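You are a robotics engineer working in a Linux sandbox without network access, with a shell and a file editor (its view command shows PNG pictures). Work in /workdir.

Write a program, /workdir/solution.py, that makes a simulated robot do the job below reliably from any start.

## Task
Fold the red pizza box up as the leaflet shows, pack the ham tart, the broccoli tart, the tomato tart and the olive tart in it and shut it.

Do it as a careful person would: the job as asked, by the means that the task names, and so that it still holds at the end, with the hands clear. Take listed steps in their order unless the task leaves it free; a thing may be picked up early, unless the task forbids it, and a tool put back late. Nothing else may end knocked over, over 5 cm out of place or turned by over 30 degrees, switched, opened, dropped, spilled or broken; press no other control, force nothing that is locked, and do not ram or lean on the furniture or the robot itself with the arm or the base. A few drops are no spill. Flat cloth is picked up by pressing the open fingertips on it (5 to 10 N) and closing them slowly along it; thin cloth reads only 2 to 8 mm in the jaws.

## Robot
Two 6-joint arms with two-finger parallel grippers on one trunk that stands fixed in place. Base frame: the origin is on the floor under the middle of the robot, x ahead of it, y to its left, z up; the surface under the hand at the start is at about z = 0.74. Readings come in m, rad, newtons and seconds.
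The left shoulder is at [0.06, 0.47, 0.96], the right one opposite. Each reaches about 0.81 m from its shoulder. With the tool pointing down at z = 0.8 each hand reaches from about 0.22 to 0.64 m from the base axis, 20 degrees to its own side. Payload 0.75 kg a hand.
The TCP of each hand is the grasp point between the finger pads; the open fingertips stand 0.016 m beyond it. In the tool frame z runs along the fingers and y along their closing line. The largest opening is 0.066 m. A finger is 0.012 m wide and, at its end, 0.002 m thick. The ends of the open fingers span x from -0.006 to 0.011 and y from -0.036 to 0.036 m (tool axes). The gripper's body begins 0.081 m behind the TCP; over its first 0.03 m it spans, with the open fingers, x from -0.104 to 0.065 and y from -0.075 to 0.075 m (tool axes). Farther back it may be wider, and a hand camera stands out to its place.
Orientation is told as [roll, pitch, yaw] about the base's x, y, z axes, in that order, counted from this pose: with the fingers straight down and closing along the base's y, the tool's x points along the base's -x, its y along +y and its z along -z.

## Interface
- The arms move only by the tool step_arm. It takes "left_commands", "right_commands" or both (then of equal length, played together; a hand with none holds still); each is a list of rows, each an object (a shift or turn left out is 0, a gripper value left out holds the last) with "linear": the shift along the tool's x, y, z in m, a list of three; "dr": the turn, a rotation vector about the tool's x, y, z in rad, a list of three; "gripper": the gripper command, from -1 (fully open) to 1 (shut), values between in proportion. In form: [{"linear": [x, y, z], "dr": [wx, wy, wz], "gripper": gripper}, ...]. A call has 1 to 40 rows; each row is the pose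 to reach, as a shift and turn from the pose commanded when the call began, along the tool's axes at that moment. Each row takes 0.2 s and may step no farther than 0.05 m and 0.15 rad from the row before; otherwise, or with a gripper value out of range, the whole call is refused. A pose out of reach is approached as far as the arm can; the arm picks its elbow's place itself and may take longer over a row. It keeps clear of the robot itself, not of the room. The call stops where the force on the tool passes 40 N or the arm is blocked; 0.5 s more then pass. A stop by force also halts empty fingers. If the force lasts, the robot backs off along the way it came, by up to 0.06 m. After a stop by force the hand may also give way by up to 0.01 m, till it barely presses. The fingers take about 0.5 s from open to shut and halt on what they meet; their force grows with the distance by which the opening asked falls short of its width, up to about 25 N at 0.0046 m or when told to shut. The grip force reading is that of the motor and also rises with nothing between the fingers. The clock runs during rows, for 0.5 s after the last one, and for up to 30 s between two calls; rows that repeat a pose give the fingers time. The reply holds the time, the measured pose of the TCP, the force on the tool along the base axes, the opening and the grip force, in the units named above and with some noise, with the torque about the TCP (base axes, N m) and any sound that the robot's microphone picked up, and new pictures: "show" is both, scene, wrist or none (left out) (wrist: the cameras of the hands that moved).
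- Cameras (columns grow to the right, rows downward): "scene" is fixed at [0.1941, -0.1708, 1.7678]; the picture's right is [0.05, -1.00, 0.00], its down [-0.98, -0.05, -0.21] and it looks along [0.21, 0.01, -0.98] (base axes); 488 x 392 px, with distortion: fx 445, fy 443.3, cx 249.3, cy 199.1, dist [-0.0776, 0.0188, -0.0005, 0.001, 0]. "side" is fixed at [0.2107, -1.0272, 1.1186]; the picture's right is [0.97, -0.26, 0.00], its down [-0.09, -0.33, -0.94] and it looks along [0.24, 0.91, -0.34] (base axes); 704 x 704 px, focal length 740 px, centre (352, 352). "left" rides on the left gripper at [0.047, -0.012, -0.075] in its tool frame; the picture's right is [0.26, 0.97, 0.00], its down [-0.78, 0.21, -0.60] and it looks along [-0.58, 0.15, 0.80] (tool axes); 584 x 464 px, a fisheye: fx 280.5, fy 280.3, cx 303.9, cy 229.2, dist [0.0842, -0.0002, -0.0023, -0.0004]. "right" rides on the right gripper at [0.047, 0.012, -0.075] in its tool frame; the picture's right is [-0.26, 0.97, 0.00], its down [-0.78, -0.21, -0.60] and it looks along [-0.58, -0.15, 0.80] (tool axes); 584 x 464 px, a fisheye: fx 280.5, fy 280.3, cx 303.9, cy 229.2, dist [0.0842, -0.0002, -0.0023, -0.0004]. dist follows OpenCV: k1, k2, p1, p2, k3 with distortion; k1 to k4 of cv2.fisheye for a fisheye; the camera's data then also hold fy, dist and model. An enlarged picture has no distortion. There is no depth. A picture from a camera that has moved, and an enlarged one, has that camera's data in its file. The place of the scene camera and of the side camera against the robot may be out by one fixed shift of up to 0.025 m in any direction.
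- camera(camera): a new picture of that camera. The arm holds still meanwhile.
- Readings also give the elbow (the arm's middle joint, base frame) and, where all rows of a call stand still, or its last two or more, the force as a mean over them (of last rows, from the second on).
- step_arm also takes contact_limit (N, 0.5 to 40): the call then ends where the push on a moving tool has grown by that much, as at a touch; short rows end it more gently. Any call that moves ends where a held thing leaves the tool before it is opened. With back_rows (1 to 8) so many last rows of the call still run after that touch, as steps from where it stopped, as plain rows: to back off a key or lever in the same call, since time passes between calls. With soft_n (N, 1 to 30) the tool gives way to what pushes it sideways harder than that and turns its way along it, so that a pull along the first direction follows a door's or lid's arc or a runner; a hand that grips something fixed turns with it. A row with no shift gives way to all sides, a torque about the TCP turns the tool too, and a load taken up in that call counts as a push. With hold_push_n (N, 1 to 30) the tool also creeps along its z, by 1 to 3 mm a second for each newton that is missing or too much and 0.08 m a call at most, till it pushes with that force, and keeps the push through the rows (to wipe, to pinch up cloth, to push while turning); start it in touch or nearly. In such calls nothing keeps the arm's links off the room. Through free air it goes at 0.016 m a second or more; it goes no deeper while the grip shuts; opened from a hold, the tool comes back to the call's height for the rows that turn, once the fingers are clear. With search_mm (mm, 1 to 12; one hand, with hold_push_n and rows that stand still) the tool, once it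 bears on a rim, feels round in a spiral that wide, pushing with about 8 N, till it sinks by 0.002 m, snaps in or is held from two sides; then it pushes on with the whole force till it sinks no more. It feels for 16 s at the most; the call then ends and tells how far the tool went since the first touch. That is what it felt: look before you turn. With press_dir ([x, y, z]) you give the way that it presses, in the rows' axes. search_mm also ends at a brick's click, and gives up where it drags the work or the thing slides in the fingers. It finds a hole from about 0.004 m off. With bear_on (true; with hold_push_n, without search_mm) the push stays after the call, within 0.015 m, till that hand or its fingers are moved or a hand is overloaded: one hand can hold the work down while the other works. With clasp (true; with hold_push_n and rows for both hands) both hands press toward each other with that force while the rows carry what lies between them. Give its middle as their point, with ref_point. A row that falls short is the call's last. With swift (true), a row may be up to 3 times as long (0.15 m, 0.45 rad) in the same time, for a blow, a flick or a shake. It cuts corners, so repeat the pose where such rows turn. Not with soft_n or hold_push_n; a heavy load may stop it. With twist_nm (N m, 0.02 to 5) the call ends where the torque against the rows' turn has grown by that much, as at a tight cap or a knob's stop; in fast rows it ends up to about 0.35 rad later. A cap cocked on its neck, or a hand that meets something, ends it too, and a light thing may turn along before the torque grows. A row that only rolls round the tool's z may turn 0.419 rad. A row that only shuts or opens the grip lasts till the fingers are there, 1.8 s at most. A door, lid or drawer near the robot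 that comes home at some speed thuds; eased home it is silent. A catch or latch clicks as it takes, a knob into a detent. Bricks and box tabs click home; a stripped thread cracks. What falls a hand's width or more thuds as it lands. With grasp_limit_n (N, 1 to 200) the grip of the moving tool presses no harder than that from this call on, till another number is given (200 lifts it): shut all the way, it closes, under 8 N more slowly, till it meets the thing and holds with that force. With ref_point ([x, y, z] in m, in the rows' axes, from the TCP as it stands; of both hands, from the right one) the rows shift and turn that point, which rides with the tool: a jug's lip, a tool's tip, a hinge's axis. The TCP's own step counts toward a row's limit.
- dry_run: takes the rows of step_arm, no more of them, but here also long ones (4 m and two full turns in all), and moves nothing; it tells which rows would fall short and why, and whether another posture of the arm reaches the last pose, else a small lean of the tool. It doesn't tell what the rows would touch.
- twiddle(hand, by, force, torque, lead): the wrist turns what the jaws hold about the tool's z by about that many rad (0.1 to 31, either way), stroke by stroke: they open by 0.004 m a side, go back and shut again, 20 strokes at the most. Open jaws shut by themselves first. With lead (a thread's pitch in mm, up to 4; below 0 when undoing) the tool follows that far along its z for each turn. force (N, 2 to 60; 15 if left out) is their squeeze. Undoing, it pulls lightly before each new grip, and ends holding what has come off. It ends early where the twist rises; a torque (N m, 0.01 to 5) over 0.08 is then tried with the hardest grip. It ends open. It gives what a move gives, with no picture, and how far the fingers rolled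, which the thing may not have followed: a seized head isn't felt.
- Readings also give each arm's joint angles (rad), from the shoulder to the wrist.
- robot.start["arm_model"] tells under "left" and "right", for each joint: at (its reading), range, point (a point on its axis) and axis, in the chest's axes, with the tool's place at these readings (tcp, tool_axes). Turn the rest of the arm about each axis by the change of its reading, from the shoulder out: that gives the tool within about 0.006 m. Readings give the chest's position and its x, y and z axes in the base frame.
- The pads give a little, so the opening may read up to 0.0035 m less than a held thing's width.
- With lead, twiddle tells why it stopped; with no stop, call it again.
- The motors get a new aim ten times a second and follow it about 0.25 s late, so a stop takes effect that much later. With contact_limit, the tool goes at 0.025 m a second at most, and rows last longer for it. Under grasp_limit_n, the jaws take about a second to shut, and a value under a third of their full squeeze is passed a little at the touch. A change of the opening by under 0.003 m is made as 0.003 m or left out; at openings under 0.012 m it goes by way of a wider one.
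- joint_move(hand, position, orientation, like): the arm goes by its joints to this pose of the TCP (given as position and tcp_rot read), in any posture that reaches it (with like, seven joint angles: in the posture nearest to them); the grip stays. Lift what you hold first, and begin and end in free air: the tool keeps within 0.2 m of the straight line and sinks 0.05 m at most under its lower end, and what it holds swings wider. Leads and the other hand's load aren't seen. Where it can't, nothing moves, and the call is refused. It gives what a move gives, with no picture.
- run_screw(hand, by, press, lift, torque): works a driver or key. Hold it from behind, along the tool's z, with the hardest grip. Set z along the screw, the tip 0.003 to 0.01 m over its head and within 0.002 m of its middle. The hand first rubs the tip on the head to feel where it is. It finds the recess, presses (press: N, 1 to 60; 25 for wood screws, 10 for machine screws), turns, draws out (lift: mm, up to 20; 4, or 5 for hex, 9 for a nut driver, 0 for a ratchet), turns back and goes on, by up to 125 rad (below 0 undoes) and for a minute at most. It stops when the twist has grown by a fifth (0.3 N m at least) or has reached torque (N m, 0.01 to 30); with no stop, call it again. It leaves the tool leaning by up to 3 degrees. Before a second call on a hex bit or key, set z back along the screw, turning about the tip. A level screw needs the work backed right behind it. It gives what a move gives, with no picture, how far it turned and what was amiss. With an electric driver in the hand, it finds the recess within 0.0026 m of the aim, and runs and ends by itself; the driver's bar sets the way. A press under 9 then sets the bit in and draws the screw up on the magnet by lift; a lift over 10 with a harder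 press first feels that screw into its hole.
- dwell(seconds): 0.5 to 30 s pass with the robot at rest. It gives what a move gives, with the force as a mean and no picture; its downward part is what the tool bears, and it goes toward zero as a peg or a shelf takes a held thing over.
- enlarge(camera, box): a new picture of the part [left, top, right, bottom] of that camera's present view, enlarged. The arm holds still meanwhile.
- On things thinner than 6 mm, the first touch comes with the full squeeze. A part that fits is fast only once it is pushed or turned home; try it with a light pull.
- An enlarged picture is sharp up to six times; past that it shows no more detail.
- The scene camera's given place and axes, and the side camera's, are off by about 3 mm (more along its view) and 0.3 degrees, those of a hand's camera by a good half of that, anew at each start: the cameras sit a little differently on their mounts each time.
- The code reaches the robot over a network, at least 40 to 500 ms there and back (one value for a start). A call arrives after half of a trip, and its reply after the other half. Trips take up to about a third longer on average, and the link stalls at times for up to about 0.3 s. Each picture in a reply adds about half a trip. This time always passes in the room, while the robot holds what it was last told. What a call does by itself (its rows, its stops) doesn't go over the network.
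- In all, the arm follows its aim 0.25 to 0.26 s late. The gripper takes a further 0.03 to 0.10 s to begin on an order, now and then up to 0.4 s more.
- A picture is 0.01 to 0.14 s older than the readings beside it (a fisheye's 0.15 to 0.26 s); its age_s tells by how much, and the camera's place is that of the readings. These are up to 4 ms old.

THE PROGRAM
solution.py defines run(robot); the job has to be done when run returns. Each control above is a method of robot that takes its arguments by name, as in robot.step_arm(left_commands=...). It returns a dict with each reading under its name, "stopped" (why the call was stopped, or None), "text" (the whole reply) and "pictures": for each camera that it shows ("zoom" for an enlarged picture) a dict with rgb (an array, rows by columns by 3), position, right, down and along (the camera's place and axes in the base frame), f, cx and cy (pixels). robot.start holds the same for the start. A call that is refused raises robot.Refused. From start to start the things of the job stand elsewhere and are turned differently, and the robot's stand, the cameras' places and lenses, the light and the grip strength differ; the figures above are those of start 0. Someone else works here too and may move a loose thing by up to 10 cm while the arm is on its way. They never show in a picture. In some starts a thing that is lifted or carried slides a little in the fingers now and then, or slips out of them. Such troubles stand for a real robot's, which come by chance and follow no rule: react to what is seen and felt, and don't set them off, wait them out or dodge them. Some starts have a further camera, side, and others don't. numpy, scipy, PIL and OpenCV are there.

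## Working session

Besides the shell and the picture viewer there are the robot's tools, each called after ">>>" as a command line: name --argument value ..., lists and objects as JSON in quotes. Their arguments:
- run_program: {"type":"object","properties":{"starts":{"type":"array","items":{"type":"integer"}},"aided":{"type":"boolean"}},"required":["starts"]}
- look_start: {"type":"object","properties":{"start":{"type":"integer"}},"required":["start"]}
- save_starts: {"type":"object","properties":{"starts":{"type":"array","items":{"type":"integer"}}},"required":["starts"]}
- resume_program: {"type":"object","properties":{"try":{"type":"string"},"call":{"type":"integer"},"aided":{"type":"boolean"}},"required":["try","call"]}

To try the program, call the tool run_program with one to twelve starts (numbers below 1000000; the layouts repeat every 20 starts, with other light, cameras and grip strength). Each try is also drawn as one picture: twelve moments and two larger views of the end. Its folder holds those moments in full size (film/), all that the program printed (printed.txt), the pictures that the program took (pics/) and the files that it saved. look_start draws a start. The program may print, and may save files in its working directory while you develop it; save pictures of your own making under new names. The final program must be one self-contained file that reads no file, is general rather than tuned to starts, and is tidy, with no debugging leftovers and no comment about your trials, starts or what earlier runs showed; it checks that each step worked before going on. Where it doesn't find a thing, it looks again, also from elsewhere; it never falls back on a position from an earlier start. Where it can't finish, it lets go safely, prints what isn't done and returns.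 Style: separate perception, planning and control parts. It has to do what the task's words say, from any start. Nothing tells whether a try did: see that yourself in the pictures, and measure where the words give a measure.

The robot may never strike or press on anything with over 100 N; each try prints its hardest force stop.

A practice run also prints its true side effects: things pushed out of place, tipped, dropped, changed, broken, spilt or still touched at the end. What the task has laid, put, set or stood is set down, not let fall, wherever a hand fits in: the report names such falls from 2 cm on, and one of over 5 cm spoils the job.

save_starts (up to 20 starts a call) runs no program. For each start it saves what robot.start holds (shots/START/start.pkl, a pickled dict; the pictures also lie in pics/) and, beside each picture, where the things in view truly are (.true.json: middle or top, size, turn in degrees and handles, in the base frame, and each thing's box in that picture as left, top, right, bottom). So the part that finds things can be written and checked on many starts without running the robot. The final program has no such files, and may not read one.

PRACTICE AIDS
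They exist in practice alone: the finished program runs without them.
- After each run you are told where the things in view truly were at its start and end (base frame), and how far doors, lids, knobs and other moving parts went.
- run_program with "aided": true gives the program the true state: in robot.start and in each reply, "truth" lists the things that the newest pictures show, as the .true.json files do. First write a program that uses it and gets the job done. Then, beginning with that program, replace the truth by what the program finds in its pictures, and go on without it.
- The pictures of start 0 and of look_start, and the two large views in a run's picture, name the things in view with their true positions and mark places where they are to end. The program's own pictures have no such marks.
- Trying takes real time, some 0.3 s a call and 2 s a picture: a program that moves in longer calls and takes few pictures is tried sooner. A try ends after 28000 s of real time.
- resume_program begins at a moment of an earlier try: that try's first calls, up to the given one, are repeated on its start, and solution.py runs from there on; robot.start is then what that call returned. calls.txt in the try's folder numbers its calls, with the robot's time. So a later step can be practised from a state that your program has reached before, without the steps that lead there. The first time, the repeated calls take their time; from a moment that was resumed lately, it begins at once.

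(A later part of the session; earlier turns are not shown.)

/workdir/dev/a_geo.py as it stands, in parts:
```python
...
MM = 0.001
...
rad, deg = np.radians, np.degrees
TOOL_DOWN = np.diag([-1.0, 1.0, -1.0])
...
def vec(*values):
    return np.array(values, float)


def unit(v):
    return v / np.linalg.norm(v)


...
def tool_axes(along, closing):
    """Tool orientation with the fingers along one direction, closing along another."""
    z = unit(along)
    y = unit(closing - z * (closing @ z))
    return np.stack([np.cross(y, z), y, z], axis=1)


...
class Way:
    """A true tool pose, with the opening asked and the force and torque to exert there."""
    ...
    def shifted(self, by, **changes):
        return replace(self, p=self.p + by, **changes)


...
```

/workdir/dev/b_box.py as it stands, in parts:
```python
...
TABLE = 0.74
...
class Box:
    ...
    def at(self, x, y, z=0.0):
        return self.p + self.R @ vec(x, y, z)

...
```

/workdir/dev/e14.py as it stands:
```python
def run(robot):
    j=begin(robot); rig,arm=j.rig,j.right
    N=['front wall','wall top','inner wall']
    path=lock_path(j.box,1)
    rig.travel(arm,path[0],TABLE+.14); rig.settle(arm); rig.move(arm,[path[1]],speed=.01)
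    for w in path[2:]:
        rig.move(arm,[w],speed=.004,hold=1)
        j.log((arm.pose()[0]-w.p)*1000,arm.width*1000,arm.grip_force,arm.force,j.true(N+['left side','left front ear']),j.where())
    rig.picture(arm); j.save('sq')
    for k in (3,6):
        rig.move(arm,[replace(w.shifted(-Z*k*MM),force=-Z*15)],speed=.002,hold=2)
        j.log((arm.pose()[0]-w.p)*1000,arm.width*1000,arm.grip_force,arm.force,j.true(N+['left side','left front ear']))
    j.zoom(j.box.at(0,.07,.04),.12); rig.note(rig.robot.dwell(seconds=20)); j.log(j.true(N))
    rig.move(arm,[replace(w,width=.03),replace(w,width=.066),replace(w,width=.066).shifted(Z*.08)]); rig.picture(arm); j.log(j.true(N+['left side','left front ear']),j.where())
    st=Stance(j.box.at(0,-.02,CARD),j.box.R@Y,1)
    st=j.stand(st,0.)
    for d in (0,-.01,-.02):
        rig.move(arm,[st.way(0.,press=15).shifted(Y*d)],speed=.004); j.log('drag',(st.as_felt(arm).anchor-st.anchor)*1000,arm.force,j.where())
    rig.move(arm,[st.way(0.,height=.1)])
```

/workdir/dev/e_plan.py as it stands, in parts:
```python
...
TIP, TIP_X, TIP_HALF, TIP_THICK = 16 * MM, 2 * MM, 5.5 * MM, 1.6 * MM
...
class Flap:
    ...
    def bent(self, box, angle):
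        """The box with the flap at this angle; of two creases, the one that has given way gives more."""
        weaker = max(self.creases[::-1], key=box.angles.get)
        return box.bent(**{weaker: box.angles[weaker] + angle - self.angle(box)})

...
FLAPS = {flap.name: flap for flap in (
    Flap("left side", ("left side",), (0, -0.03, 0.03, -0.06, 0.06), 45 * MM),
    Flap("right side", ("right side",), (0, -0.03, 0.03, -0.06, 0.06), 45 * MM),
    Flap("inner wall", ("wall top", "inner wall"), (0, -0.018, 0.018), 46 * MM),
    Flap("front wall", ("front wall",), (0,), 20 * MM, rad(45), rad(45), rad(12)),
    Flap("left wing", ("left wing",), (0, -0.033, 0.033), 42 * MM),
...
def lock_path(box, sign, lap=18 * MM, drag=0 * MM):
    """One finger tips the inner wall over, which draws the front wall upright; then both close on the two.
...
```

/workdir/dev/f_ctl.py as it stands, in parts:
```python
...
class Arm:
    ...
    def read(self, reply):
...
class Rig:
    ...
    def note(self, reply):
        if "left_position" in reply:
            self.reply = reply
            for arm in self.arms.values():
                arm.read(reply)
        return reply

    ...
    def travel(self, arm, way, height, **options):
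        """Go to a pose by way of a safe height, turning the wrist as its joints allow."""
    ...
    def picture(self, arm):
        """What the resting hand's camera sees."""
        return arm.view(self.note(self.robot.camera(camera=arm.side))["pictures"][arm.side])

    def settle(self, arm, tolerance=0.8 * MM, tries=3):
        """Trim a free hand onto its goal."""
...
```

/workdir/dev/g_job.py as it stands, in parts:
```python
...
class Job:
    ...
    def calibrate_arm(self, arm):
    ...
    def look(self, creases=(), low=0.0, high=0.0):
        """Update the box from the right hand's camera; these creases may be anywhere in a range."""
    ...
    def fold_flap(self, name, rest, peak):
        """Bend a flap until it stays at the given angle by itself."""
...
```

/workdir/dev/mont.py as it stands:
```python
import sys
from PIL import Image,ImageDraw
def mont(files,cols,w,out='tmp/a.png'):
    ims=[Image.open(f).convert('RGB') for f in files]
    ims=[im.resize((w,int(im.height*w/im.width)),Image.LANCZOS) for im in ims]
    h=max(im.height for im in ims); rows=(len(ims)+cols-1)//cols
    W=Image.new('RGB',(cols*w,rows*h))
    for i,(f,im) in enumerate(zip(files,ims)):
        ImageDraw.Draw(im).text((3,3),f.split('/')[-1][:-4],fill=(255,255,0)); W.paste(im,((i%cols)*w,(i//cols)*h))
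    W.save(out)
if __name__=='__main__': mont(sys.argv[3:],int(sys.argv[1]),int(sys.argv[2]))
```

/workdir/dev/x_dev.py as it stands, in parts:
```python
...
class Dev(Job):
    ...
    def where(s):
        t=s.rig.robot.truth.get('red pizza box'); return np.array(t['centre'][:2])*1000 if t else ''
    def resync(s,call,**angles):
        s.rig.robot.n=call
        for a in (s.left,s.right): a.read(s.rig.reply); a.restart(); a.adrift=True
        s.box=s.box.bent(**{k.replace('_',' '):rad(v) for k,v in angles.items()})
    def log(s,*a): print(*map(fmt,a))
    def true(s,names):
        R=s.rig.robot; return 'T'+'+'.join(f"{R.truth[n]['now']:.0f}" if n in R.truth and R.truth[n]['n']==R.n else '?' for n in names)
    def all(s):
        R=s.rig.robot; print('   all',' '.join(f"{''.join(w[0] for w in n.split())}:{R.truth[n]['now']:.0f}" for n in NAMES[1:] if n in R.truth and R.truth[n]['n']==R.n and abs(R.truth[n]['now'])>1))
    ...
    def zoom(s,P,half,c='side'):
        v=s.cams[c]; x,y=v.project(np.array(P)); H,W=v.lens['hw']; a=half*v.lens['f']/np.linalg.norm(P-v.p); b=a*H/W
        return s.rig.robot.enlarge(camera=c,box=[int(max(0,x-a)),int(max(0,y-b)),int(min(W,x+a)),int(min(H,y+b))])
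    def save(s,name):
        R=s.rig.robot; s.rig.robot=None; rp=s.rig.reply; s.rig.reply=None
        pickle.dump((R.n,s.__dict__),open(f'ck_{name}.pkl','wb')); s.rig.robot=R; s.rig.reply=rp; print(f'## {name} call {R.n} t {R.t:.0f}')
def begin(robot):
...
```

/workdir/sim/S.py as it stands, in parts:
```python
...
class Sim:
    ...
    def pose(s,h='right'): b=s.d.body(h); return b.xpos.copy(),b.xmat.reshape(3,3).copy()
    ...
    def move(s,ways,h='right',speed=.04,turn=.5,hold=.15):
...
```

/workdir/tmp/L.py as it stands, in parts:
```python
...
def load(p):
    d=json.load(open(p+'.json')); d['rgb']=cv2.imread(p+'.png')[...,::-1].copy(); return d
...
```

View /workdir/tmp/a.png

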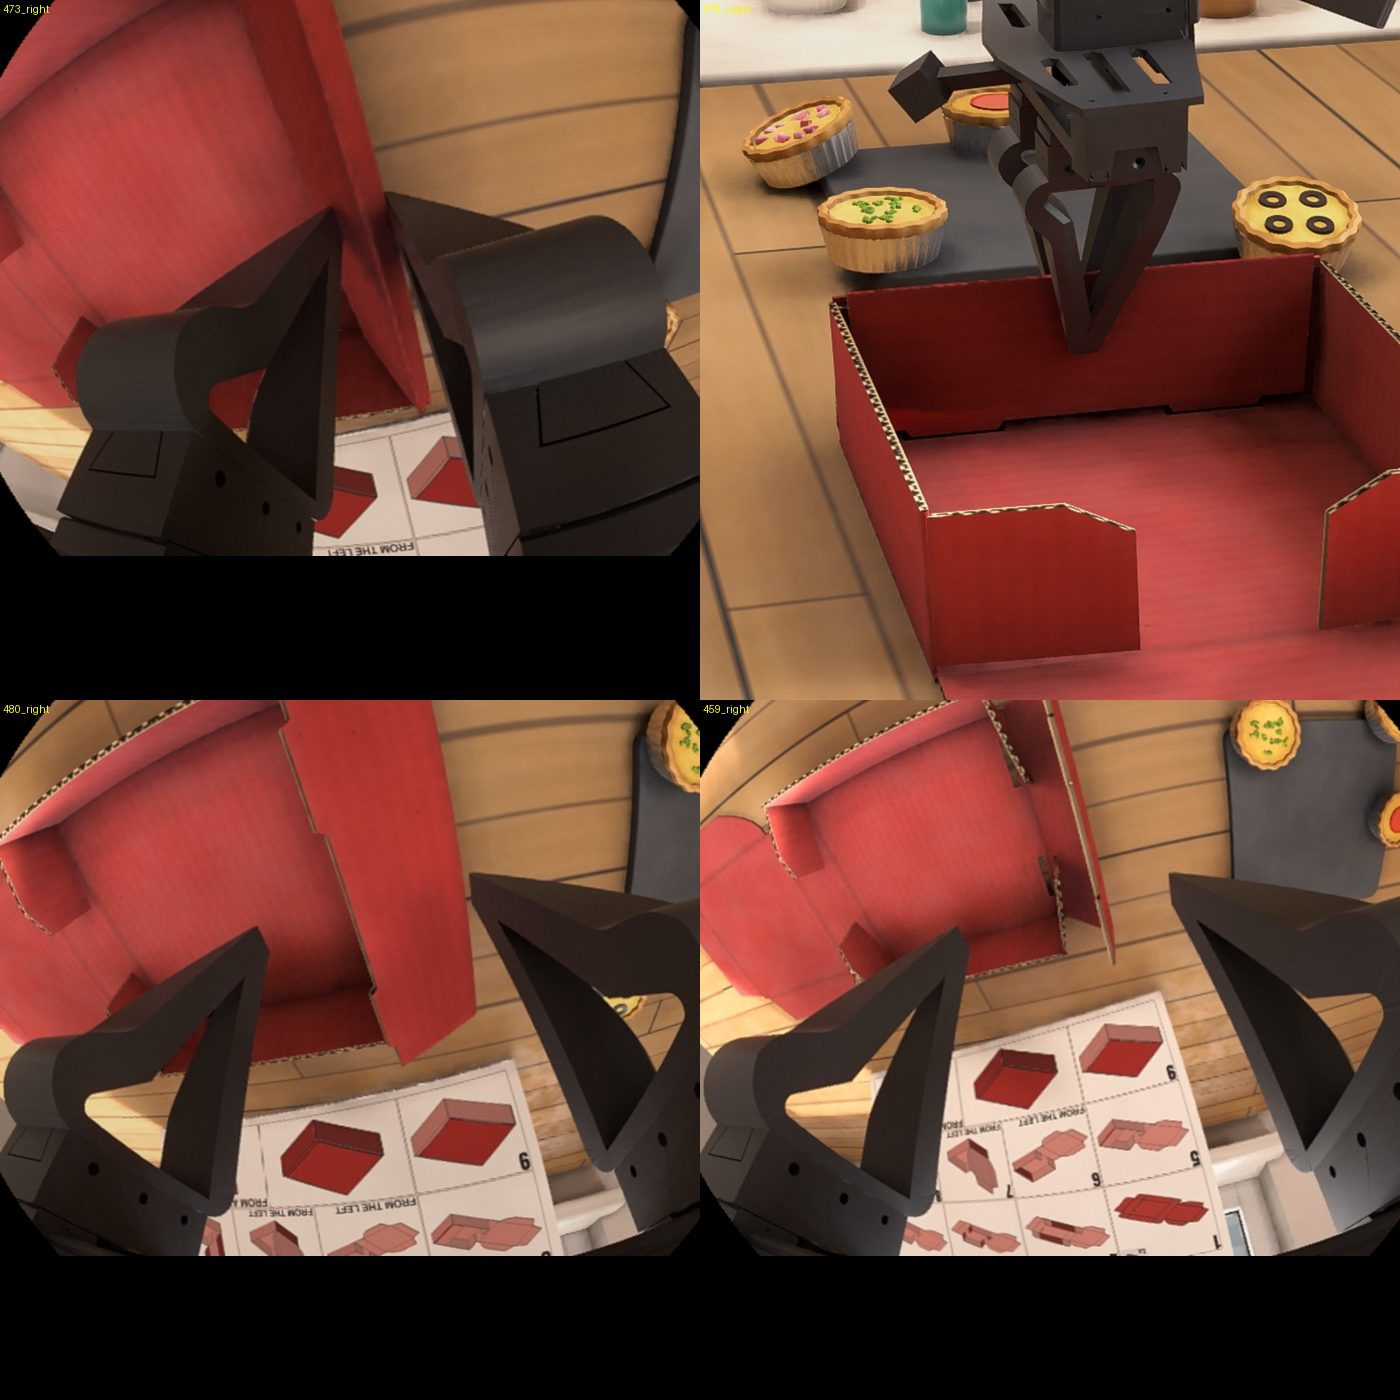

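```bash
cd /workdir && cat > dev/e16.py <<'E'
def press_way(arm,point,tilt=rad(48),lap=12*MM,force=0.):
    h=unit((point-arm.kin.shoulder)*(1,1,0)); z=h*np.sin(tilt)-Z*np.cos(tilt)
    R=tool_axes(z,np.cross(Z,h))
    foot=R@vec(TIP_X+TIP_HALF+lap*.35,0,TIP-lap)
    f=-Z*force
    return Way(point-foot,R,0.,f,np.cross(foot,f))
def run(robot):
    j=begin(robot); rig,arm,L=j.rig,j.right,j.left
    N=['front wall','wall top','inner wall']
    rig.travel(arm,Way(vec(.36,-.40,.95),arm.goal.R),.95)
    j.calibrate_arm(L)
    rig.travel(L,Way(vec(.3,.12,.98),TOOL_DOWN,0.),.95)
    path=[w.shifted(j.box.R@X*.05) for w in lock_path(j.box,1)]
    rig.travel(arm,path[0],TABLE+.14); rig.settle(arm); rig.move(arm,[path[1]],speed=.01)
    for w in path[2:]:
        rig.move(arm,[w],speed=.004,hold=1)
        j.log((arm.pose()[0]-w.p)*1000,arm.width*1000,arm.grip_force,arm.force,j.true(N+['left side','left front ear']),j.where())
    for k in (3,):
        rig.move(arm,[replace(w.shifted(-Z*k*MM),force=-Z*12)],speed=.002,hold=2)
        j.log((arm.pose()[0]-w.p)*1000,arm.width*1000,arm.grip_force,arm.force,j.true(N+['left side','left front ear']),j.where())
    j.box=j.box.bent(**{'front wall':rad(90),'wall top':rad(60),'inner wall':rad(120),'left side':rad(88),'right side':rad(88)})
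    j.look()
    apex=j.box.at(-.062,.085,.0595)
    rig.travel(L,press_way(L,apex+Z*.03),TABLE+.12); rig.settle(L); rig.move(L,[press_way(L,apex+Z*.006)],speed=.005); rig.settle(L)
    j.log('hover',(L.pose()[0]-L.goal.p)*1000,L.force,L.q); j.zoom(apex,.11); rig.picture(L); j.save('hov')
    for F in (0,8,16,22,28,34,40,46):
        ok=rig.move(L,[press_way(L,apex,force=F)],speed=.003,hold=3)
        j.log(F,(L.pose()[0]-L.goal.p)*1000,L.force,arm.width*1000,j.true(N),j.where())
        if not ok or 'click' in rig.reply['text']: break
    j.zoom(apex,.11)
    rig.move(L,[press_way(L,apex),press_way(L,apex+Z*.04)],speed=.01); j.log(j.true(N))
    rig.move(arm,[replace(w,width=.03),replace(w,width=.066),replace(w,width=.066).shifted(Z*.08)]); rig.picture(arm); j.log(j.true(N+['left side','left front ear']),j.where())
E
./mk e16.py runs/044_start0/ck_st.pkl
```

```text
(no output)
```

>>> resume_program --try "044_start0" --call 397 --aided true

```text
start 0: the program ran to its end; ended at 1138 s after 49 calls; force stops 0; side effects: none; picture: runs/046_start0/film.png
truly, at the start (base frame, m): red pizza box middle [0.376, -0.22, 0.741], turned -171.0 degrees; ham tart middle [0.365, 0.156, 0.758], turned 80.0 degrees; red pizza box inside top [0.376, -0.221, 0.743], turned -171.0 degrees; broccoli tart middle [0.377, 0.021, 0.759], turned 151.0 degrees; tomato tart middle [0.457, 0.164, 0.759], turned 106.0 degrees; olive tart middle [0.536, -0.019, 0.756], turned -139.0 degrees; red pizza box front wall middle [0.358, -0.103, 0.741], turned to -0.0 degrees (shut 90.0, open 0.0); red pizza box wall top middle [0.354, -0.073, 0.741], turned to -0.0 degrees (shut 90.0, open 0.0); red pizza box right front ear middle [0.247, -0.121, 0.741],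 turned to -0.0 degrees (shut 90.0, open 0.0); red pizza box inner wall middle [0.349, -0.044, 0.741], turned to -0.0 degrees (shut 90.0, open 0.0); red pizza box right side middle [0.264, -0.237, 0.741], turned to 0.0 degrees (shut 90.0, open 0.0); serving slate middle [0.46, 0.085, 0.744], turned -90.0 degrees; red pizza box left front ear middle [0.47, -0.087, 0.741], turned to -0.0 degrees (shut 90.0, open 0.0); red pizza box left side middle [0.488, -0.203, 0.741], turned to 0.0 degrees (shut 90.0, open 0.0); red pizza box back wall middle [0.394, -0.337, 0.741], turned to -0.0 degrees (shut 90.0, open 0.0); red pizza box right back ear middle [0.282, -0.353, 0.741], turned to 0.0 degrees (shut 90.0, open 0.0)
truly, at the end (base frame, m): red pizza box middle [0.415, -0.249, 0.742], turned 179.0 degrees; ham tart middle [0.365, 0.156, 0.758], turned 80.0 degrees; red pizza box inside top [0.415, -0.251, 0.743], turned 179.0 degrees; broccoli tart middle [0.377, 0.021, 0.759], turned 151.0 degrees; tomato tart middle [0.457, 0.164, 0.759], turned 106.0 degrees; olive tart middle [0.543, -0.015, 0.756], turned -144.0 degrees; red pizza box inner wall middle [0.417, -0.147, 0.805], turned to 60.3 degrees (shut 90.0, open 0.0); red pizza box left front ear middle [0.474, -0.16, 0.769], turned to 85.8 degrees (shut 90.0, open 0.0); red pizza box wall top middle [0.417, -0.125, 0.787], turned to 33.9 degrees (shut 90.0, open 0.0); red pizza box right front ear middle [0.358, -0.158, 0.769], turned to 85.7 degrees (shut 90.0, open 0.0); red pizza box front wall middle [0.417, -0.142, 0.763], turned to 52.4 degrees (shut 90.0, open 0.0); red pizza box right side middle [0.327, -0.248, 0.768], turned to 87.9 degrees (shut 90.0, open 0.0); red pizza box left side middle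 [0.502, -0.251, 0.768], turned to 88.0 degrees (shut 90.0, open 0.0); red pizza box right back ear middle [0.354, -0.341, 0.769], turned to 81.6 degrees (shut 90.0, open 0.0); red pizza box left back ear middle [0.471, -0.344, 0.769], turned to 80.6 degrees (shut 90.0, open 0.0); red pizza box back wall middle [0.412, -0.368, 0.742], turned to -0.1 degrees (shut 90.0, open 0.0)
truly, parts that move: red pizza box front wall turns from 90 (shut) to 0 (open) degrees: -0 at the start, -0 to 90.6 on the way, 52.4 at the end; red pizza box wall top turns from 90 (shut) to 0 (open) degrees: -0 at the start, -0 to 60.2 on the way, 33.9 at the end; red pizza box right front ear turns from 90 (shut) to 0 (open) degrees: -0 at the start, -0 to 91.1 on the way, 85.7 at the end; red pizza box inner wall turns from 90 (shut) to 0 (open) degrees: -0 at the start, -0 to 121.3 on the way, 60.3 at the end; red pizza box right side turns from 90 (shut) to 0 (open) degrees: 0 at the start, 0 to 87.9 on the way, 87.9 at the end; red pizza box left front ear turns from 90 (shut) to 0 (open) degrees: -0 at the start, -0 to 91.1 on the way, 85.8 at the end; red pizza box left side turns from 90 (shut) to 0 (open) degrees: 0 at the start, 0 to 88 on the way, 88 at the end; red pizza box back wall turns from 90 (shut) to 0 (open) degrees: -0 at the start, -0.1 to -0 on the way, -0.1 at the end
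cal left [92, 163, 184, 179] 0.3 [-0.4  0.3  0.3 -2.8  2.5 -0.7] [ 2.3 -5.2  0.8] [-1.   0.7 -1.2]
[-0.3  2.7 -1.1] 65.6 0.0 [11.5  7.9 -3.5] T61+9+82+81+83 [ 409. -251.]
[-0.1  1.2  5. ] 65.6 0.1 [-12.1  -6.9   3. ] T71+10+87+81+86 [ 409. -255.]
[1.  1.3 7.2] 65.6 0.0 [-12.6  -7.9   3.1] T78+10+94+81+87 [ 410. -256.]
[ 3.1 -0.6 14.6] 66.0 0.4 [-13.8 -12.6  13.4] T78+10+96+82+87 [ 411. -255.]
[ 2.6  5.3 11.5] 26.0 1.5 [9.9 9.1 4.5] T91+12+108+82+91 [ 412. -245.]
[ 3.8  3.3 17.7] 23.2 14.2 [-14.3 -10.5  15. ] T90+12+112+83+90 [ 413. -246.]
[ 6.8  3.2 28.4] 21.6 20.8 [-19.1 -15.2  26.7] T90+15+116+84+90 [ 416. -243.]
[ 8.2  3.3 33. ] 19.8 22.0 [-19.9 -15.2  28.9] T90+19+118+84+90 [ 417. -241.]
[ 9.7  6.5 28.4] 16.4 24.8 [-12.7 -10.6  27.1] T90+34+119+86+90 [ 418. -240.]
  saw#427 n24 0.40 [ 412.1 -246.2] z0.4 h2.0  
   CHEAT wt:60>36 rfe:80>90 lfe:78>90
hover [-0.1  0.2 -0.3] [-0.2  3.1  4.3] [1.2 0.9 1.1 0.  0.2 0. ]
## hov call 434 t 1118
0 [-0.9  1.3 -2.8] [-5.3 13.4  5.2] 8.2 T90+60+120 [ 418. -240.]
8 [-1.6  1.2 -6.1] [ 3.7 -6.8  7.6] 8.2 T90+60+120 [ 418. -240.]
16 [-1.8  1.  -6.2] [-1.   3.4 10.5] 8.2 T90+60+120 [ 418. -240.]
22 [-2.   0.9 -6.4] [ 1.2 -5.2 15. ] 8.2 T90+60+120 [ 418. -240.]
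28 [-2.1  0.9 -6.5] [  8.6 -15.8  20.9] 8.2 T90+60+120 [ 418. -240.]
34 [-2.6  0.8 -6.9] [ 3.8 -5.1 25.1] 8.2 T90+60+120 [ 418. -240.]
40 [-2.8  0.8 -7.1] [-1.  -0.4 30.7] 8.2 T90+60+119 [ 418. -240.]
46 [-3.2  0.7 -7.2] [  6.2 -13.   34.2] 8.2 T90+60+119 [ 418. -240.]
T90+60+119
T52+34+60+88+86 [ 415. -249.]
```

```bash
cd /workdir && ls runs/046_start0/pics | grep png; cd runs/046_start0/pics; python3 ../../../dev/mont.py 2 750 $(ls *zoom.png) $(ls *left.png | tail -1) $(ls *right.png | tail -2 | head -1)
```

```text
460_right.png
464_left.png
466_left.png
468_left.png
470_left.png
472_left.png
474_left.png
491_right.png
497_zoom.png
498_left.png
507_zoom.png
510_right.pngTraceback (most recent call last):
  File "/workdir/runs/046_start0/pics/../../../dev/mont.py", line 11, in <module>
    if __name__=='__main__': mont(sys.argv[3:],int(sys.argv[1]),int(sys.argv[2]))
                             ~~~~^^^^^^^^^^^^^^^^^^^^^^^^^^^^^^^^^^^^^^^^^^^^^^^^
  File "/workdir/runs/046_start0/pics/../../../dev/mont.py", line 10, in mont
    W.save(out)
    ~~~~~~^^^^^
    fp = builtins.open(filename, "w+b")
FileNotFoundError: [Errno 2] No such file or directory: 'tmp/a.png'
```

View /workdir/tmp/a.png

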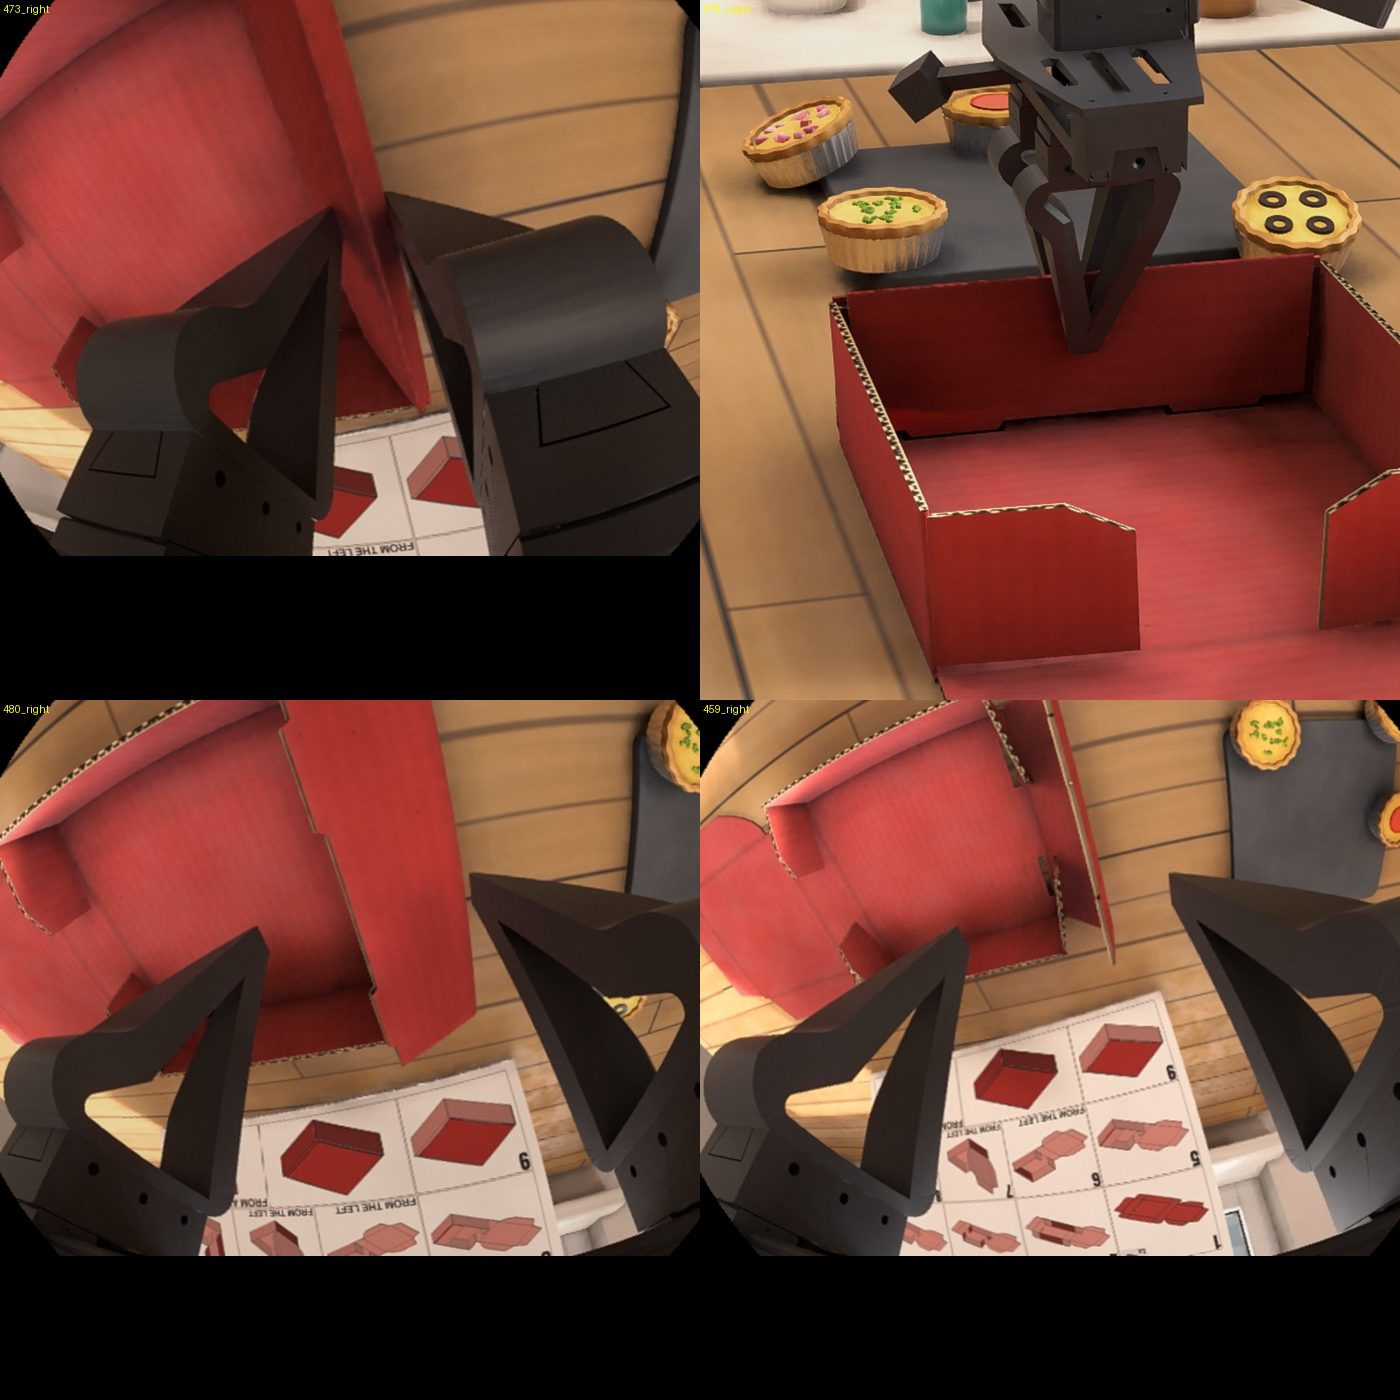

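```bash
cd /workdir; P=runs/046_start0/pics; python3 dev/mont.py 2 600 $P/497_zoom.png $P/507_zoom.png $P/498_left.png $P/491_right.png
```

```text
(no output)
```

View /workdir/tmp/a.png

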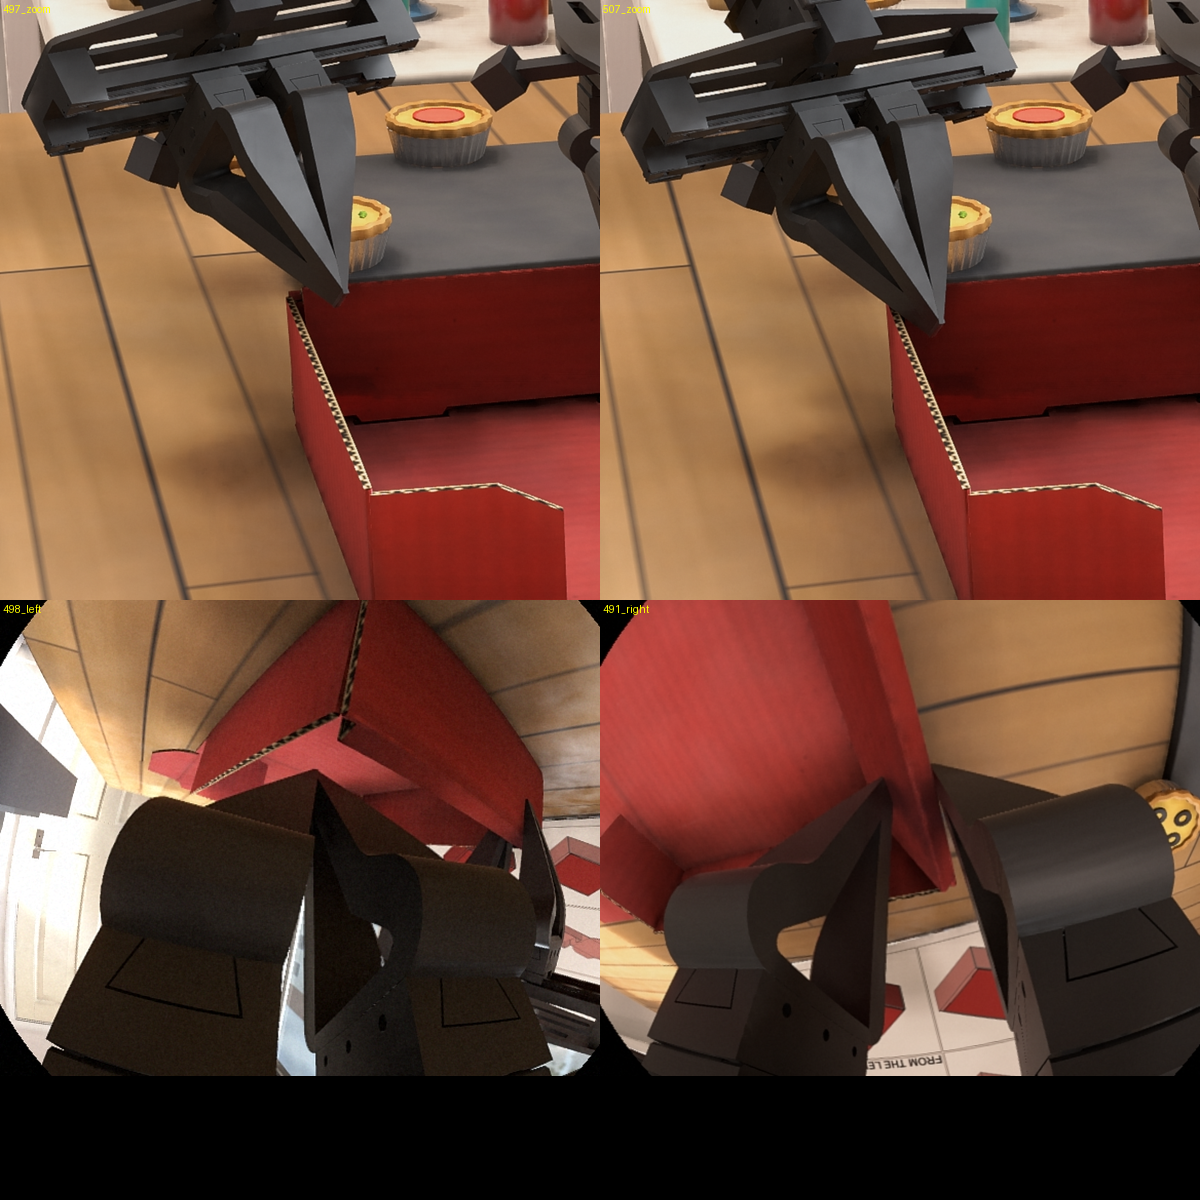

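```bash
cd /workdir && python3 - <<'E'
s=open('dev/e16.py').read()
s=s.replace("j.box.R@X*.05","j.box.R@X*.062")
s=s.replace("    j.look()\n","    rig.note(rig.robot.dwell(seconds=3)); j.box=replace(j.box,p=vec(*(j.where()/1000+(.004,.0035)),TABLE)); j.log(j.true(N),j.where())\n")
s=s.replace("apex=j.box.at(-.062,.085,.0595)","apex=j.box.at(-.045,.085,.0595)")
s=s.replace("""    for F in (0,8,16,22,28,34,40,46):
""","""    for F in (0,10,20,30,38,-1,44,50,56,62,70):
        if F<0:
            rig.move(arm,[arm.goal],hold=5,grasp_limit_n=12); j.log('soft',arm.width*1000,arm.grip_force,arm.force,j.true(N)); j.zoom(apex,.06); continue
""")
open('dev/e16.py','w').write(s)
E
./mk e16.py runs/044_start0/ck_st.pkl
```

```text
(no output)
```

>>> resume_program --try "044_start0" --call 397 --aided true

```text
start 0: the program ran to its end; ended at 1145 s after 52 calls; force stops 1, the hardest at 43 N; side effects: none; picture: runs/047_start0/film.png
truly, at the start (base frame, m): red pizza box middle [0.376, -0.22, 0.741], turned -171.0 degrees; ham tart middle [0.365, 0.156, 0.758], turned 80.0 degrees; red pizza box inside top [0.376, -0.221, 0.743], turned -171.0 degrees; broccoli tart middle [0.377, 0.021, 0.759], turned 151.0 degrees; tomato tart middle [0.457, 0.164, 0.759], turned 106.0 degrees; olive tart middle [0.536, -0.019, 0.756], turned -139.0 degrees; red pizza box front wall middle [0.358, -0.103, 0.741], turned to -0.0 degrees (shut 90.0, open 0.0); red pizza box wall top middle [0.354, -0.073, 0.741], turned to -0.0 degrees (shut 90.0, open 0.0); red pizza box right front ear middle [0.247, -0.121, 0.741], turned to -0.0 degrees (shut 90.0, open 0.0); red pizza box inner wall middle [0.349, -0.044, 0.741], turned to -0.0 degrees (shut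 90.0, open 0.0); red pizza box right side middle [0.264, -0.237, 0.741], turned to 0.0 degrees (shut 90.0, open 0.0); serving slate middle [0.46, 0.085, 0.744], turned -90.0 degrees; red pizza box left front ear middle [0.47, -0.087, 0.741], turned to -0.0 degrees (shut 90.0, open 0.0); red pizza box left side middle [0.488, -0.203, 0.741], turned to 0.0 degrees (shut 90.0, open 0.0); red pizza box back wall middle [0.394, -0.337, 0.741], turned to -0.0 degrees (shut 90.0, open 0.0); red pizza box right back ear middle [0.282, -0.353, 0.741], turned to 0.0 degrees (shut 90.0, open 0.0)
truly, at the end (base frame, m): red pizza box middle [0.417, -0.238, 0.742], turned 178.0 degrees; ham tart middle [0.365, 0.156, 0.758], turned 80.0 degrees; red pizza box inside top [0.417, -0.239, 0.743], turned 178.0 degrees; broccoli tart middle [0.377, 0.021, 0.759], turned 151.0 degrees; tomato tart middle [0.457, 0.164, 0.759], turned 106.0 degrees; olive tart middle [0.543, -0.015, 0.756], turned -144.0 degrees; red pizza box wall top middle [0.419, -0.149, 0.794], turned to 93.2 degrees (shut 90.0, open 0.0); red pizza box left front ear middle [0.476, -0.151, 0.768], turned to 89.6 degrees (shut 90.0, open 0.0); red pizza box right front ear middle [0.362, -0.148, 0.768], turned to 89.6 degrees (shut 90.0, open 0.0); red pizza box inner wall middle [0.419, -0.153, 0.768], turned to 86.0 degrees (shut 90.0, open 0.0); red pizza box front wall middle [0.419, -0.146, 0.768], turned to 89.5 degrees (shut 90.0, open 0.0); red pizza box right side middle [0.33, -0.235, 0.768], turned to 89.8 degrees (shut 90.0, open 0.0); red pizza box left side middle [0.503, -0.24, 0.768], turned to 89.8 degrees (shut 90.0, open 0.0); red pizza box right back ear middle [0.356, -0.328, 0.768], turned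 to 81.6 degrees (shut 90.0, open 0.0); red pizza box left back ear middle [0.472, -0.332, 0.768], turned to 80.6 degrees (shut 90.0, open 0.0); red pizza box back wall middle [0.413, -0.356, 0.741], turned to -0.0 degrees (shut 90.0, open 0.0)
truly, parts that move: red pizza box front wall turns from 90 (shut) to 0 (open) degrees: -0 at the start, -0 to 90.6 on the way, 89.5 at the end; red pizza box wall top turns from 90 (shut) to 0 (open) degrees: -0 at the start, -0 to 94.9 on the way, 93.2 at the end; red pizza box right front ear turns from 90 (shut) to 0 (open) degrees: -0 at the start, -0 to 91.1 on the way, 89.6 at the end; red pizza box inner wall turns from 90 (shut) to 0 (open) degrees: -0 at the start, -0 to 122.3 on the way, 86 at the end; red pizza box right side turns from 90 (shut) to 0 (open) degrees: 0 at the start, 0 to 89.8 on the way, 89.8 at the end; red pizza box left front ear turns from 90 (shut) to 0 (open) degrees: -0 at the start, -0 to 91.1 on the way, 89.6 at the end; red pizza box left side turns from 90 (shut) to 0 (open) degrees: 0 at the start, 0 to 89.8 on the way, 89.8 at the end; red pizza box back wall turns from 90 (shut) to 0 (open) degrees: -0 at the start, -1.7 to -0 on the way, -0 at the end
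cal left [91, 155, 184, 184] 0.3 [-0.4  0.7 -0.2 -2.8  2.7 -0.6] [ 1.8 -4.2  1. ] [-0.9  0.6 -0.9]
[-0.9  0.2 -0.2] 65.6 0.0 [ 6.4  4.9 -2.5] T61+9+83+81+83 [ 409. -252.]
[0.4 0.4 5.2] 65.6 0.1 [-12.2  -7.3   2.8] T71+10+87+81+86 [ 409. -255.]
[0.8 1.1 7.2] 65.6 0.0 [-13.1  -7.9   2.7] T78+10+94+81+87 [ 409. -255.]
[ 3.  -0.8 14.2] 66.0 0.4 [-14.6 -13.1  12.6] T78+10+96+82+87 [ 411. -254.]
[ 2.6  5.7 12. ] 25.6 1.4 [8.1 8.1 4.4] T91+12+108+82+91 [ 412. -245.]
[ 3.3  3.4 17.9] 23.2 11.7 [-16.  -11.4  14.8] T90+12+112+83+90 [ 412. -246.]
[ 6.4  3.1 28.9] 21.2 20.7 [-17.7 -13.6  25.7] T90+14+115+84+90 [ 415. -243.]
[ 8.4  3.5 34.1] 20.2 23.1 [-20.  -15.1  28.4] T90+18+117+84+90 [ 417. -241.]
[10.2  6.6 30.6] 17.8 17.5 [-5.  -4.5 28.9] T90+28+119+85+90 [ 418. -239.]
T91+56+122 [ 418. -239.]
hover [-0.4 -0.2  0.6] [-8.7 17.9  2.6] [1.1 0.9 1.1 0.  0.2 0. ]
## hov call 435 t 1123
0 [-0.4 -0.3  2.3] [-7.8 15.1  4.2] 8.2 T90+60+120 [ 418. -239.]
10 [-1.1  0.4 -1.7] [-4.8  7.6  7.9] 8.2 T90+60+120 [ 418. -239.]
20 [-1.5  0.2 -1.9] [-1.6  3.2 14.8] 8.2 T90+60+119 [ 418. -239.]
30 [-1.8 -0.1 -2.1] [-1.7  1.3 21.3] 8.2 T90+60+119 [ 418. -239.]
38 [-2.1 -0.3 -2.4] [ 4.2 -7.  27. ] 8.2 T90+61+119 [ 418. -239.]
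   !! 441 ['heard: click, click']
soft 9.2 13.1 [ 5.9  5.2 16.6] T90+82+99
44 [-2.8  0.7 -5.1] [-2.   0.1 32.6] 9.2 T90+88+93 [ 417. -239.]
50 [-3.1  0.9 -5.9] [-3.3  2.4 38.1] 9.4 T90+92+88 [ 417. -238.]
   !! 445 ['stopped in row 3 (left hand): the force on the tool passed its limit at 43 N (the readings are from after the stop); the commanded pose is now the measured one']
56 [0. 0. 0.] [-5.1  8.5  0.8] 9.2 T90+95+86 [ 417. -238.]
T90+95+86
T90+93+86+90+90 [ 417. -238.]
```

```bash
cd /workdir
cat > dev/e17.py <<'E'
def run(robot):
    j=begin(robot); rig,arm,L=j.rig,j.right,j.left
    j.resync(449,front_wall=90,wall_top=90,inner_wall=90,left_side=90,right_side=90,left_front_ear=90,right_front_ear=90)
    rig.travel(L,Way(vec(.3,.15,.99),TOOL_DOWN),.95)
    for name in ('left wing','right wing'):
        j.fold_flap(name,rad(88),rad(152)); j.all(); j.save(name[0]+'w')
    j.fold_flap('flap',rad(33),rad(152)); j.all(); j.save('f30')
    j.fold_flap('flap',rad(92),rad(160)); j.all(); j.save('f90')
E
./mk e17.py runs/047_start0/ck_hov.pkl; tail -2 runs/047_start0/calls.txt; python3 -c "
import json,glob
d=json.load(open(glob.glob('shots/0/pics/*scene.true.json')[0]))
for t in (d if isinstance(d,list) else d.get('things',d))[16:]: print(json.dumps(t)[:420])
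d=json.load(open(glob.glob('shots/0/pics/*side.true.json')[0]))
for t in (d if isinstance(d,list) else d.get('things',d)):
    if 'lid' in t['name']: print(json.dumps(t)[:420])
"
```

```text
448 1144.1 s step_arm
449 1144.4 s camera
```

>>> resume_program --try "047_start0" --call 449 --aided true

```text
start 0: the program ran to its end; ended at 1467 s after 115 calls; force stops 1, the hardest at 43 N; side effects: none; picture: runs/048_start0/film.png
truly, at the start (base frame, m): red pizza box middle [0.376, -0.22, 0.741], turned -171.0 degrees; ham tart middle [0.365, 0.156, 0.758], turned 80.0 degrees; red pizza box inside top [0.376, -0.221, 0.743], turned -171.0 degrees; broccoli tart middle [0.377, 0.021, 0.759], turned 151.0 degrees; tomato tart middle [0.457, 0.164, 0.759], turned 106.0 degrees; olive tart middle [0.536, -0.019, 0.756], turned -139.0 degrees; red pizza box front wall middle [0.358, -0.103, 0.741], turned to -0.0 degrees (shut 90.0, open 0.0); red pizza box wall top middle [0.354, -0.073, 0.741], turned to -0.0 degrees (shut 90.0, open 0.0); red pizza box right front ear middle [0.247, -0.121, 0.741], turned to -0.0 degrees (shut 90.0, open 0.0); red pizza box inner wall middle [0.349, -0.044, 0.741], turned to -0.0 degrees (shut 90.0, open 0.0); red pizza box right side middle [0.264, -0.237, 0.741], turned to 0.0 degrees (shut 90.0, open 0.0); serving slate middle [0.46, 0.085, 0.744], turned -90.0 degrees; red pizza box left front ear middle [0.47, -0.087, 0.741], turned to -0.0 degrees (shut 90.0, open 0.0); red pizza box left side middle [0.488, -0.203, 0.741], turned to 0.0 degrees (shut 90.0, open 0.0); red pizza box back wall middle [0.394, -0.337, 0.741], turned to -0.0 degrees (shut 90.0, open 0.0); red pizza box right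 back ear middle [0.282, -0.353, 0.741], turned to 0.0 degrees (shut 90.0, open 0.0)
truly, at the end (base frame, m): red pizza box middle [0.412, -0.234, 0.742], turned 177.0 degrees; ham tart middle [0.365, 0.156, 0.758], turned 80.0 degrees; red pizza box inside top [0.412, -0.236, 0.743], turned 177.0 degrees; broccoli tart middle [0.377, 0.021, 0.759], turned 151.0 degrees; tomato tart middle [0.457, 0.164, 0.759], turned 106.0 degrees; olive tart middle [0.543, -0.015, 0.756], turned -144.0 degrees; red pizza box lid flap middle [0.398, -0.551, 0.764], turned to 91.5 degrees (shut 90.0, open 0.0); red pizza box left lid wing middle [0.484, -0.472, 0.762], turned to 90.8 degrees (shut 90.0, open 0.0); red pizza box right lid wing middle [0.321, -0.465, 0.762], turned to 91.6 degrees (shut 90.0, open 0.0); red pizza box lid middle [0.402, -0.465, 0.741], turned to 0.1 degrees (shut 90.0, open 0.0); red pizza box back wall middle [0.407, -0.352, 0.742], turned to -0.1 degrees (shut 90.0, open 0.0); red pizza box left back ear middle [0.466, -0.329, 0.768], turned to 80.5 degrees (shut 90.0, open 0.0); red pizza box right back ear middle [0.351, -0.324, 0.768], turned to 81.6 degrees (shut 90.0, open 0.0); serving slate middle [0.46, 0.085, 0.744], turned -90.0 degrees; red pizza box right front ear middle [0.359, -0.143, 0.768], turned to 89.6 degrees (shut 90.0, open 0.0); red pizza box wall top middle [0.416, -0.146, 0.794], turned to 93.1 degrees (shut 90.0, open 0.0)
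truly, parts that move: red pizza box front wall turns from 90 (shut) to 0 (open) degrees: -0 at the start, -0 to 90.6 on the way, 89.5 at the end; red pizza box wall top turns from 90 (shut) to 0 (open) degrees: -0 at the start, -0 to 94.9 on the way, 93.1 at the end; red pizza box right front ear turns from 90 (shut) to 0 (open) degrees: -0 at the start, -0 to 91.1 on the way, 89.6 at the end; red pizza box inner wall turns from 90 (shut) to 0 (open) degrees: -0 at the start, -0 to 122.3 on the way, 86 at the end; red pizza box right side turns from 90 (shut) to 0 (open) degrees: 0 at the start, 0 to 89.8 on the way, 89.7 at the end; red pizza box left front ear turns from 90 (shut) to 0 (open) degrees: -0 at the start, -0 to 91.1 on the way, 89.6 at the end; red pizza box left side turns from 90 (shut) to 0 (open) degrees: 0 at the start, 0 to 89.8 on the way, 89.8 at the end; red pizza box back wall turns from 90 (shut) to 0 (open) degrees: -0 at the start, -1.7 to -0 on the way, -0.1 at the end
== left wing 0 1 15.0
  saw#454 n135 0.96 [ 424.  -234.5] z0.5 h-1.5  
lift w 60.6 59.8 47.6 T2
  saw#465 n135 0.94 [ 424.3 -235.3] z0.6 h-1.5 -0 T2
lift w 60.6 59.6 50.4 T47
  saw#473 n134 0.93 [ 421.  -234.1] z0.6 h-1.7 20 T20
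lift w 56.2 55.6 44.8 T69
  saw#481 n135 0.95 [ 417.7 -233.1] z0.7 h-2.5 34 T33
over 27.9 152.0 w 12.5 12.4 2.9 a -0.5 0.2 F 21.7 T152 [ 410. -236.]
dwelt T152
  saw#492 n125 0.86 [ 414.9 -233. ] z0.7 h-2.8 92 T91
   all ls:90 lw:91 lbe:81 rbe:82
## lw call 492 t 1264
== right wing 0 -1 0.0
  saw#494 n102 0.98 [ 412.6 -232.6] z1.5 h-2.6  
lift w 60.6 59.2 53.4 T49
  saw#502 n73 0.72 [ 411.5 -232.4] z2.1 h-2.6 23 T20
lift w 54.9 53.4 44.2 T67
  saw#513 n65 0.64 [ 411.6 -231.8] z2.2 h-2.5 64 T31
   CHEAT rw:64>31
over 26.7 125.0 w 19.5 18.2 0.2 a 3.5 -0.3 F 23.5 T123 [ 409. -236.]
  saw#523 n69 0.69 [ 415.3 -232.2] z2.4 h-1.9 67 T64
over 42.0 152.0 w 19.9 19.8 0.2 a 1.5 -0.2 F 26.4 T152 [ 412. -236.]
dwelt T153
  saw#532 n59 0.59 [ 415.1 -232.1] z2.4 h-1.8 109 T92
   CHEAT rw:109>92
   all ls:90 lw:91 lbe:81 rs:90 rw:92 rbe:82
## rw call 532 t 1375
== flap 0 -1 0.0
  saw#534 n117 0.80 [ 416.  -232.4] z2.1 h-1.8  
lift w 60.1 62.0 53.2 T49
  saw#545 n120 0.82 [ 414.9 -233.8] z1.6 h-1.7 22 T21
lift w 54.8 55.6 44.4 T70
  saw#554 n120 0.86 [ 415.3 -233.1] z1.5 h-1.9 34 T33
   all wt:93 f:33 lw:91 lbe:81 rw:92 rfe:90 rbe:82
## f30 call 554 t 1421
== flap 0 -1 0.0
  saw#556 n122 0.85 [ 415. -233.] z2.0 h-1.9  
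over 28.6 160.0 w 10.0 12.4 13.1 a 1.0 -0.3 F 25.3 T153 [ 412. -235.]
dwelt T153
  saw#564 n86 0.60 [ 415.1 -231. ] z0.9 h-1.5 107 T92
   CHEAT f:107>92
   all wt:93 f:92 lw:91 lbe:80 rw:92 rfe:90 rbe:82
## f90 call 564 t 1466
```

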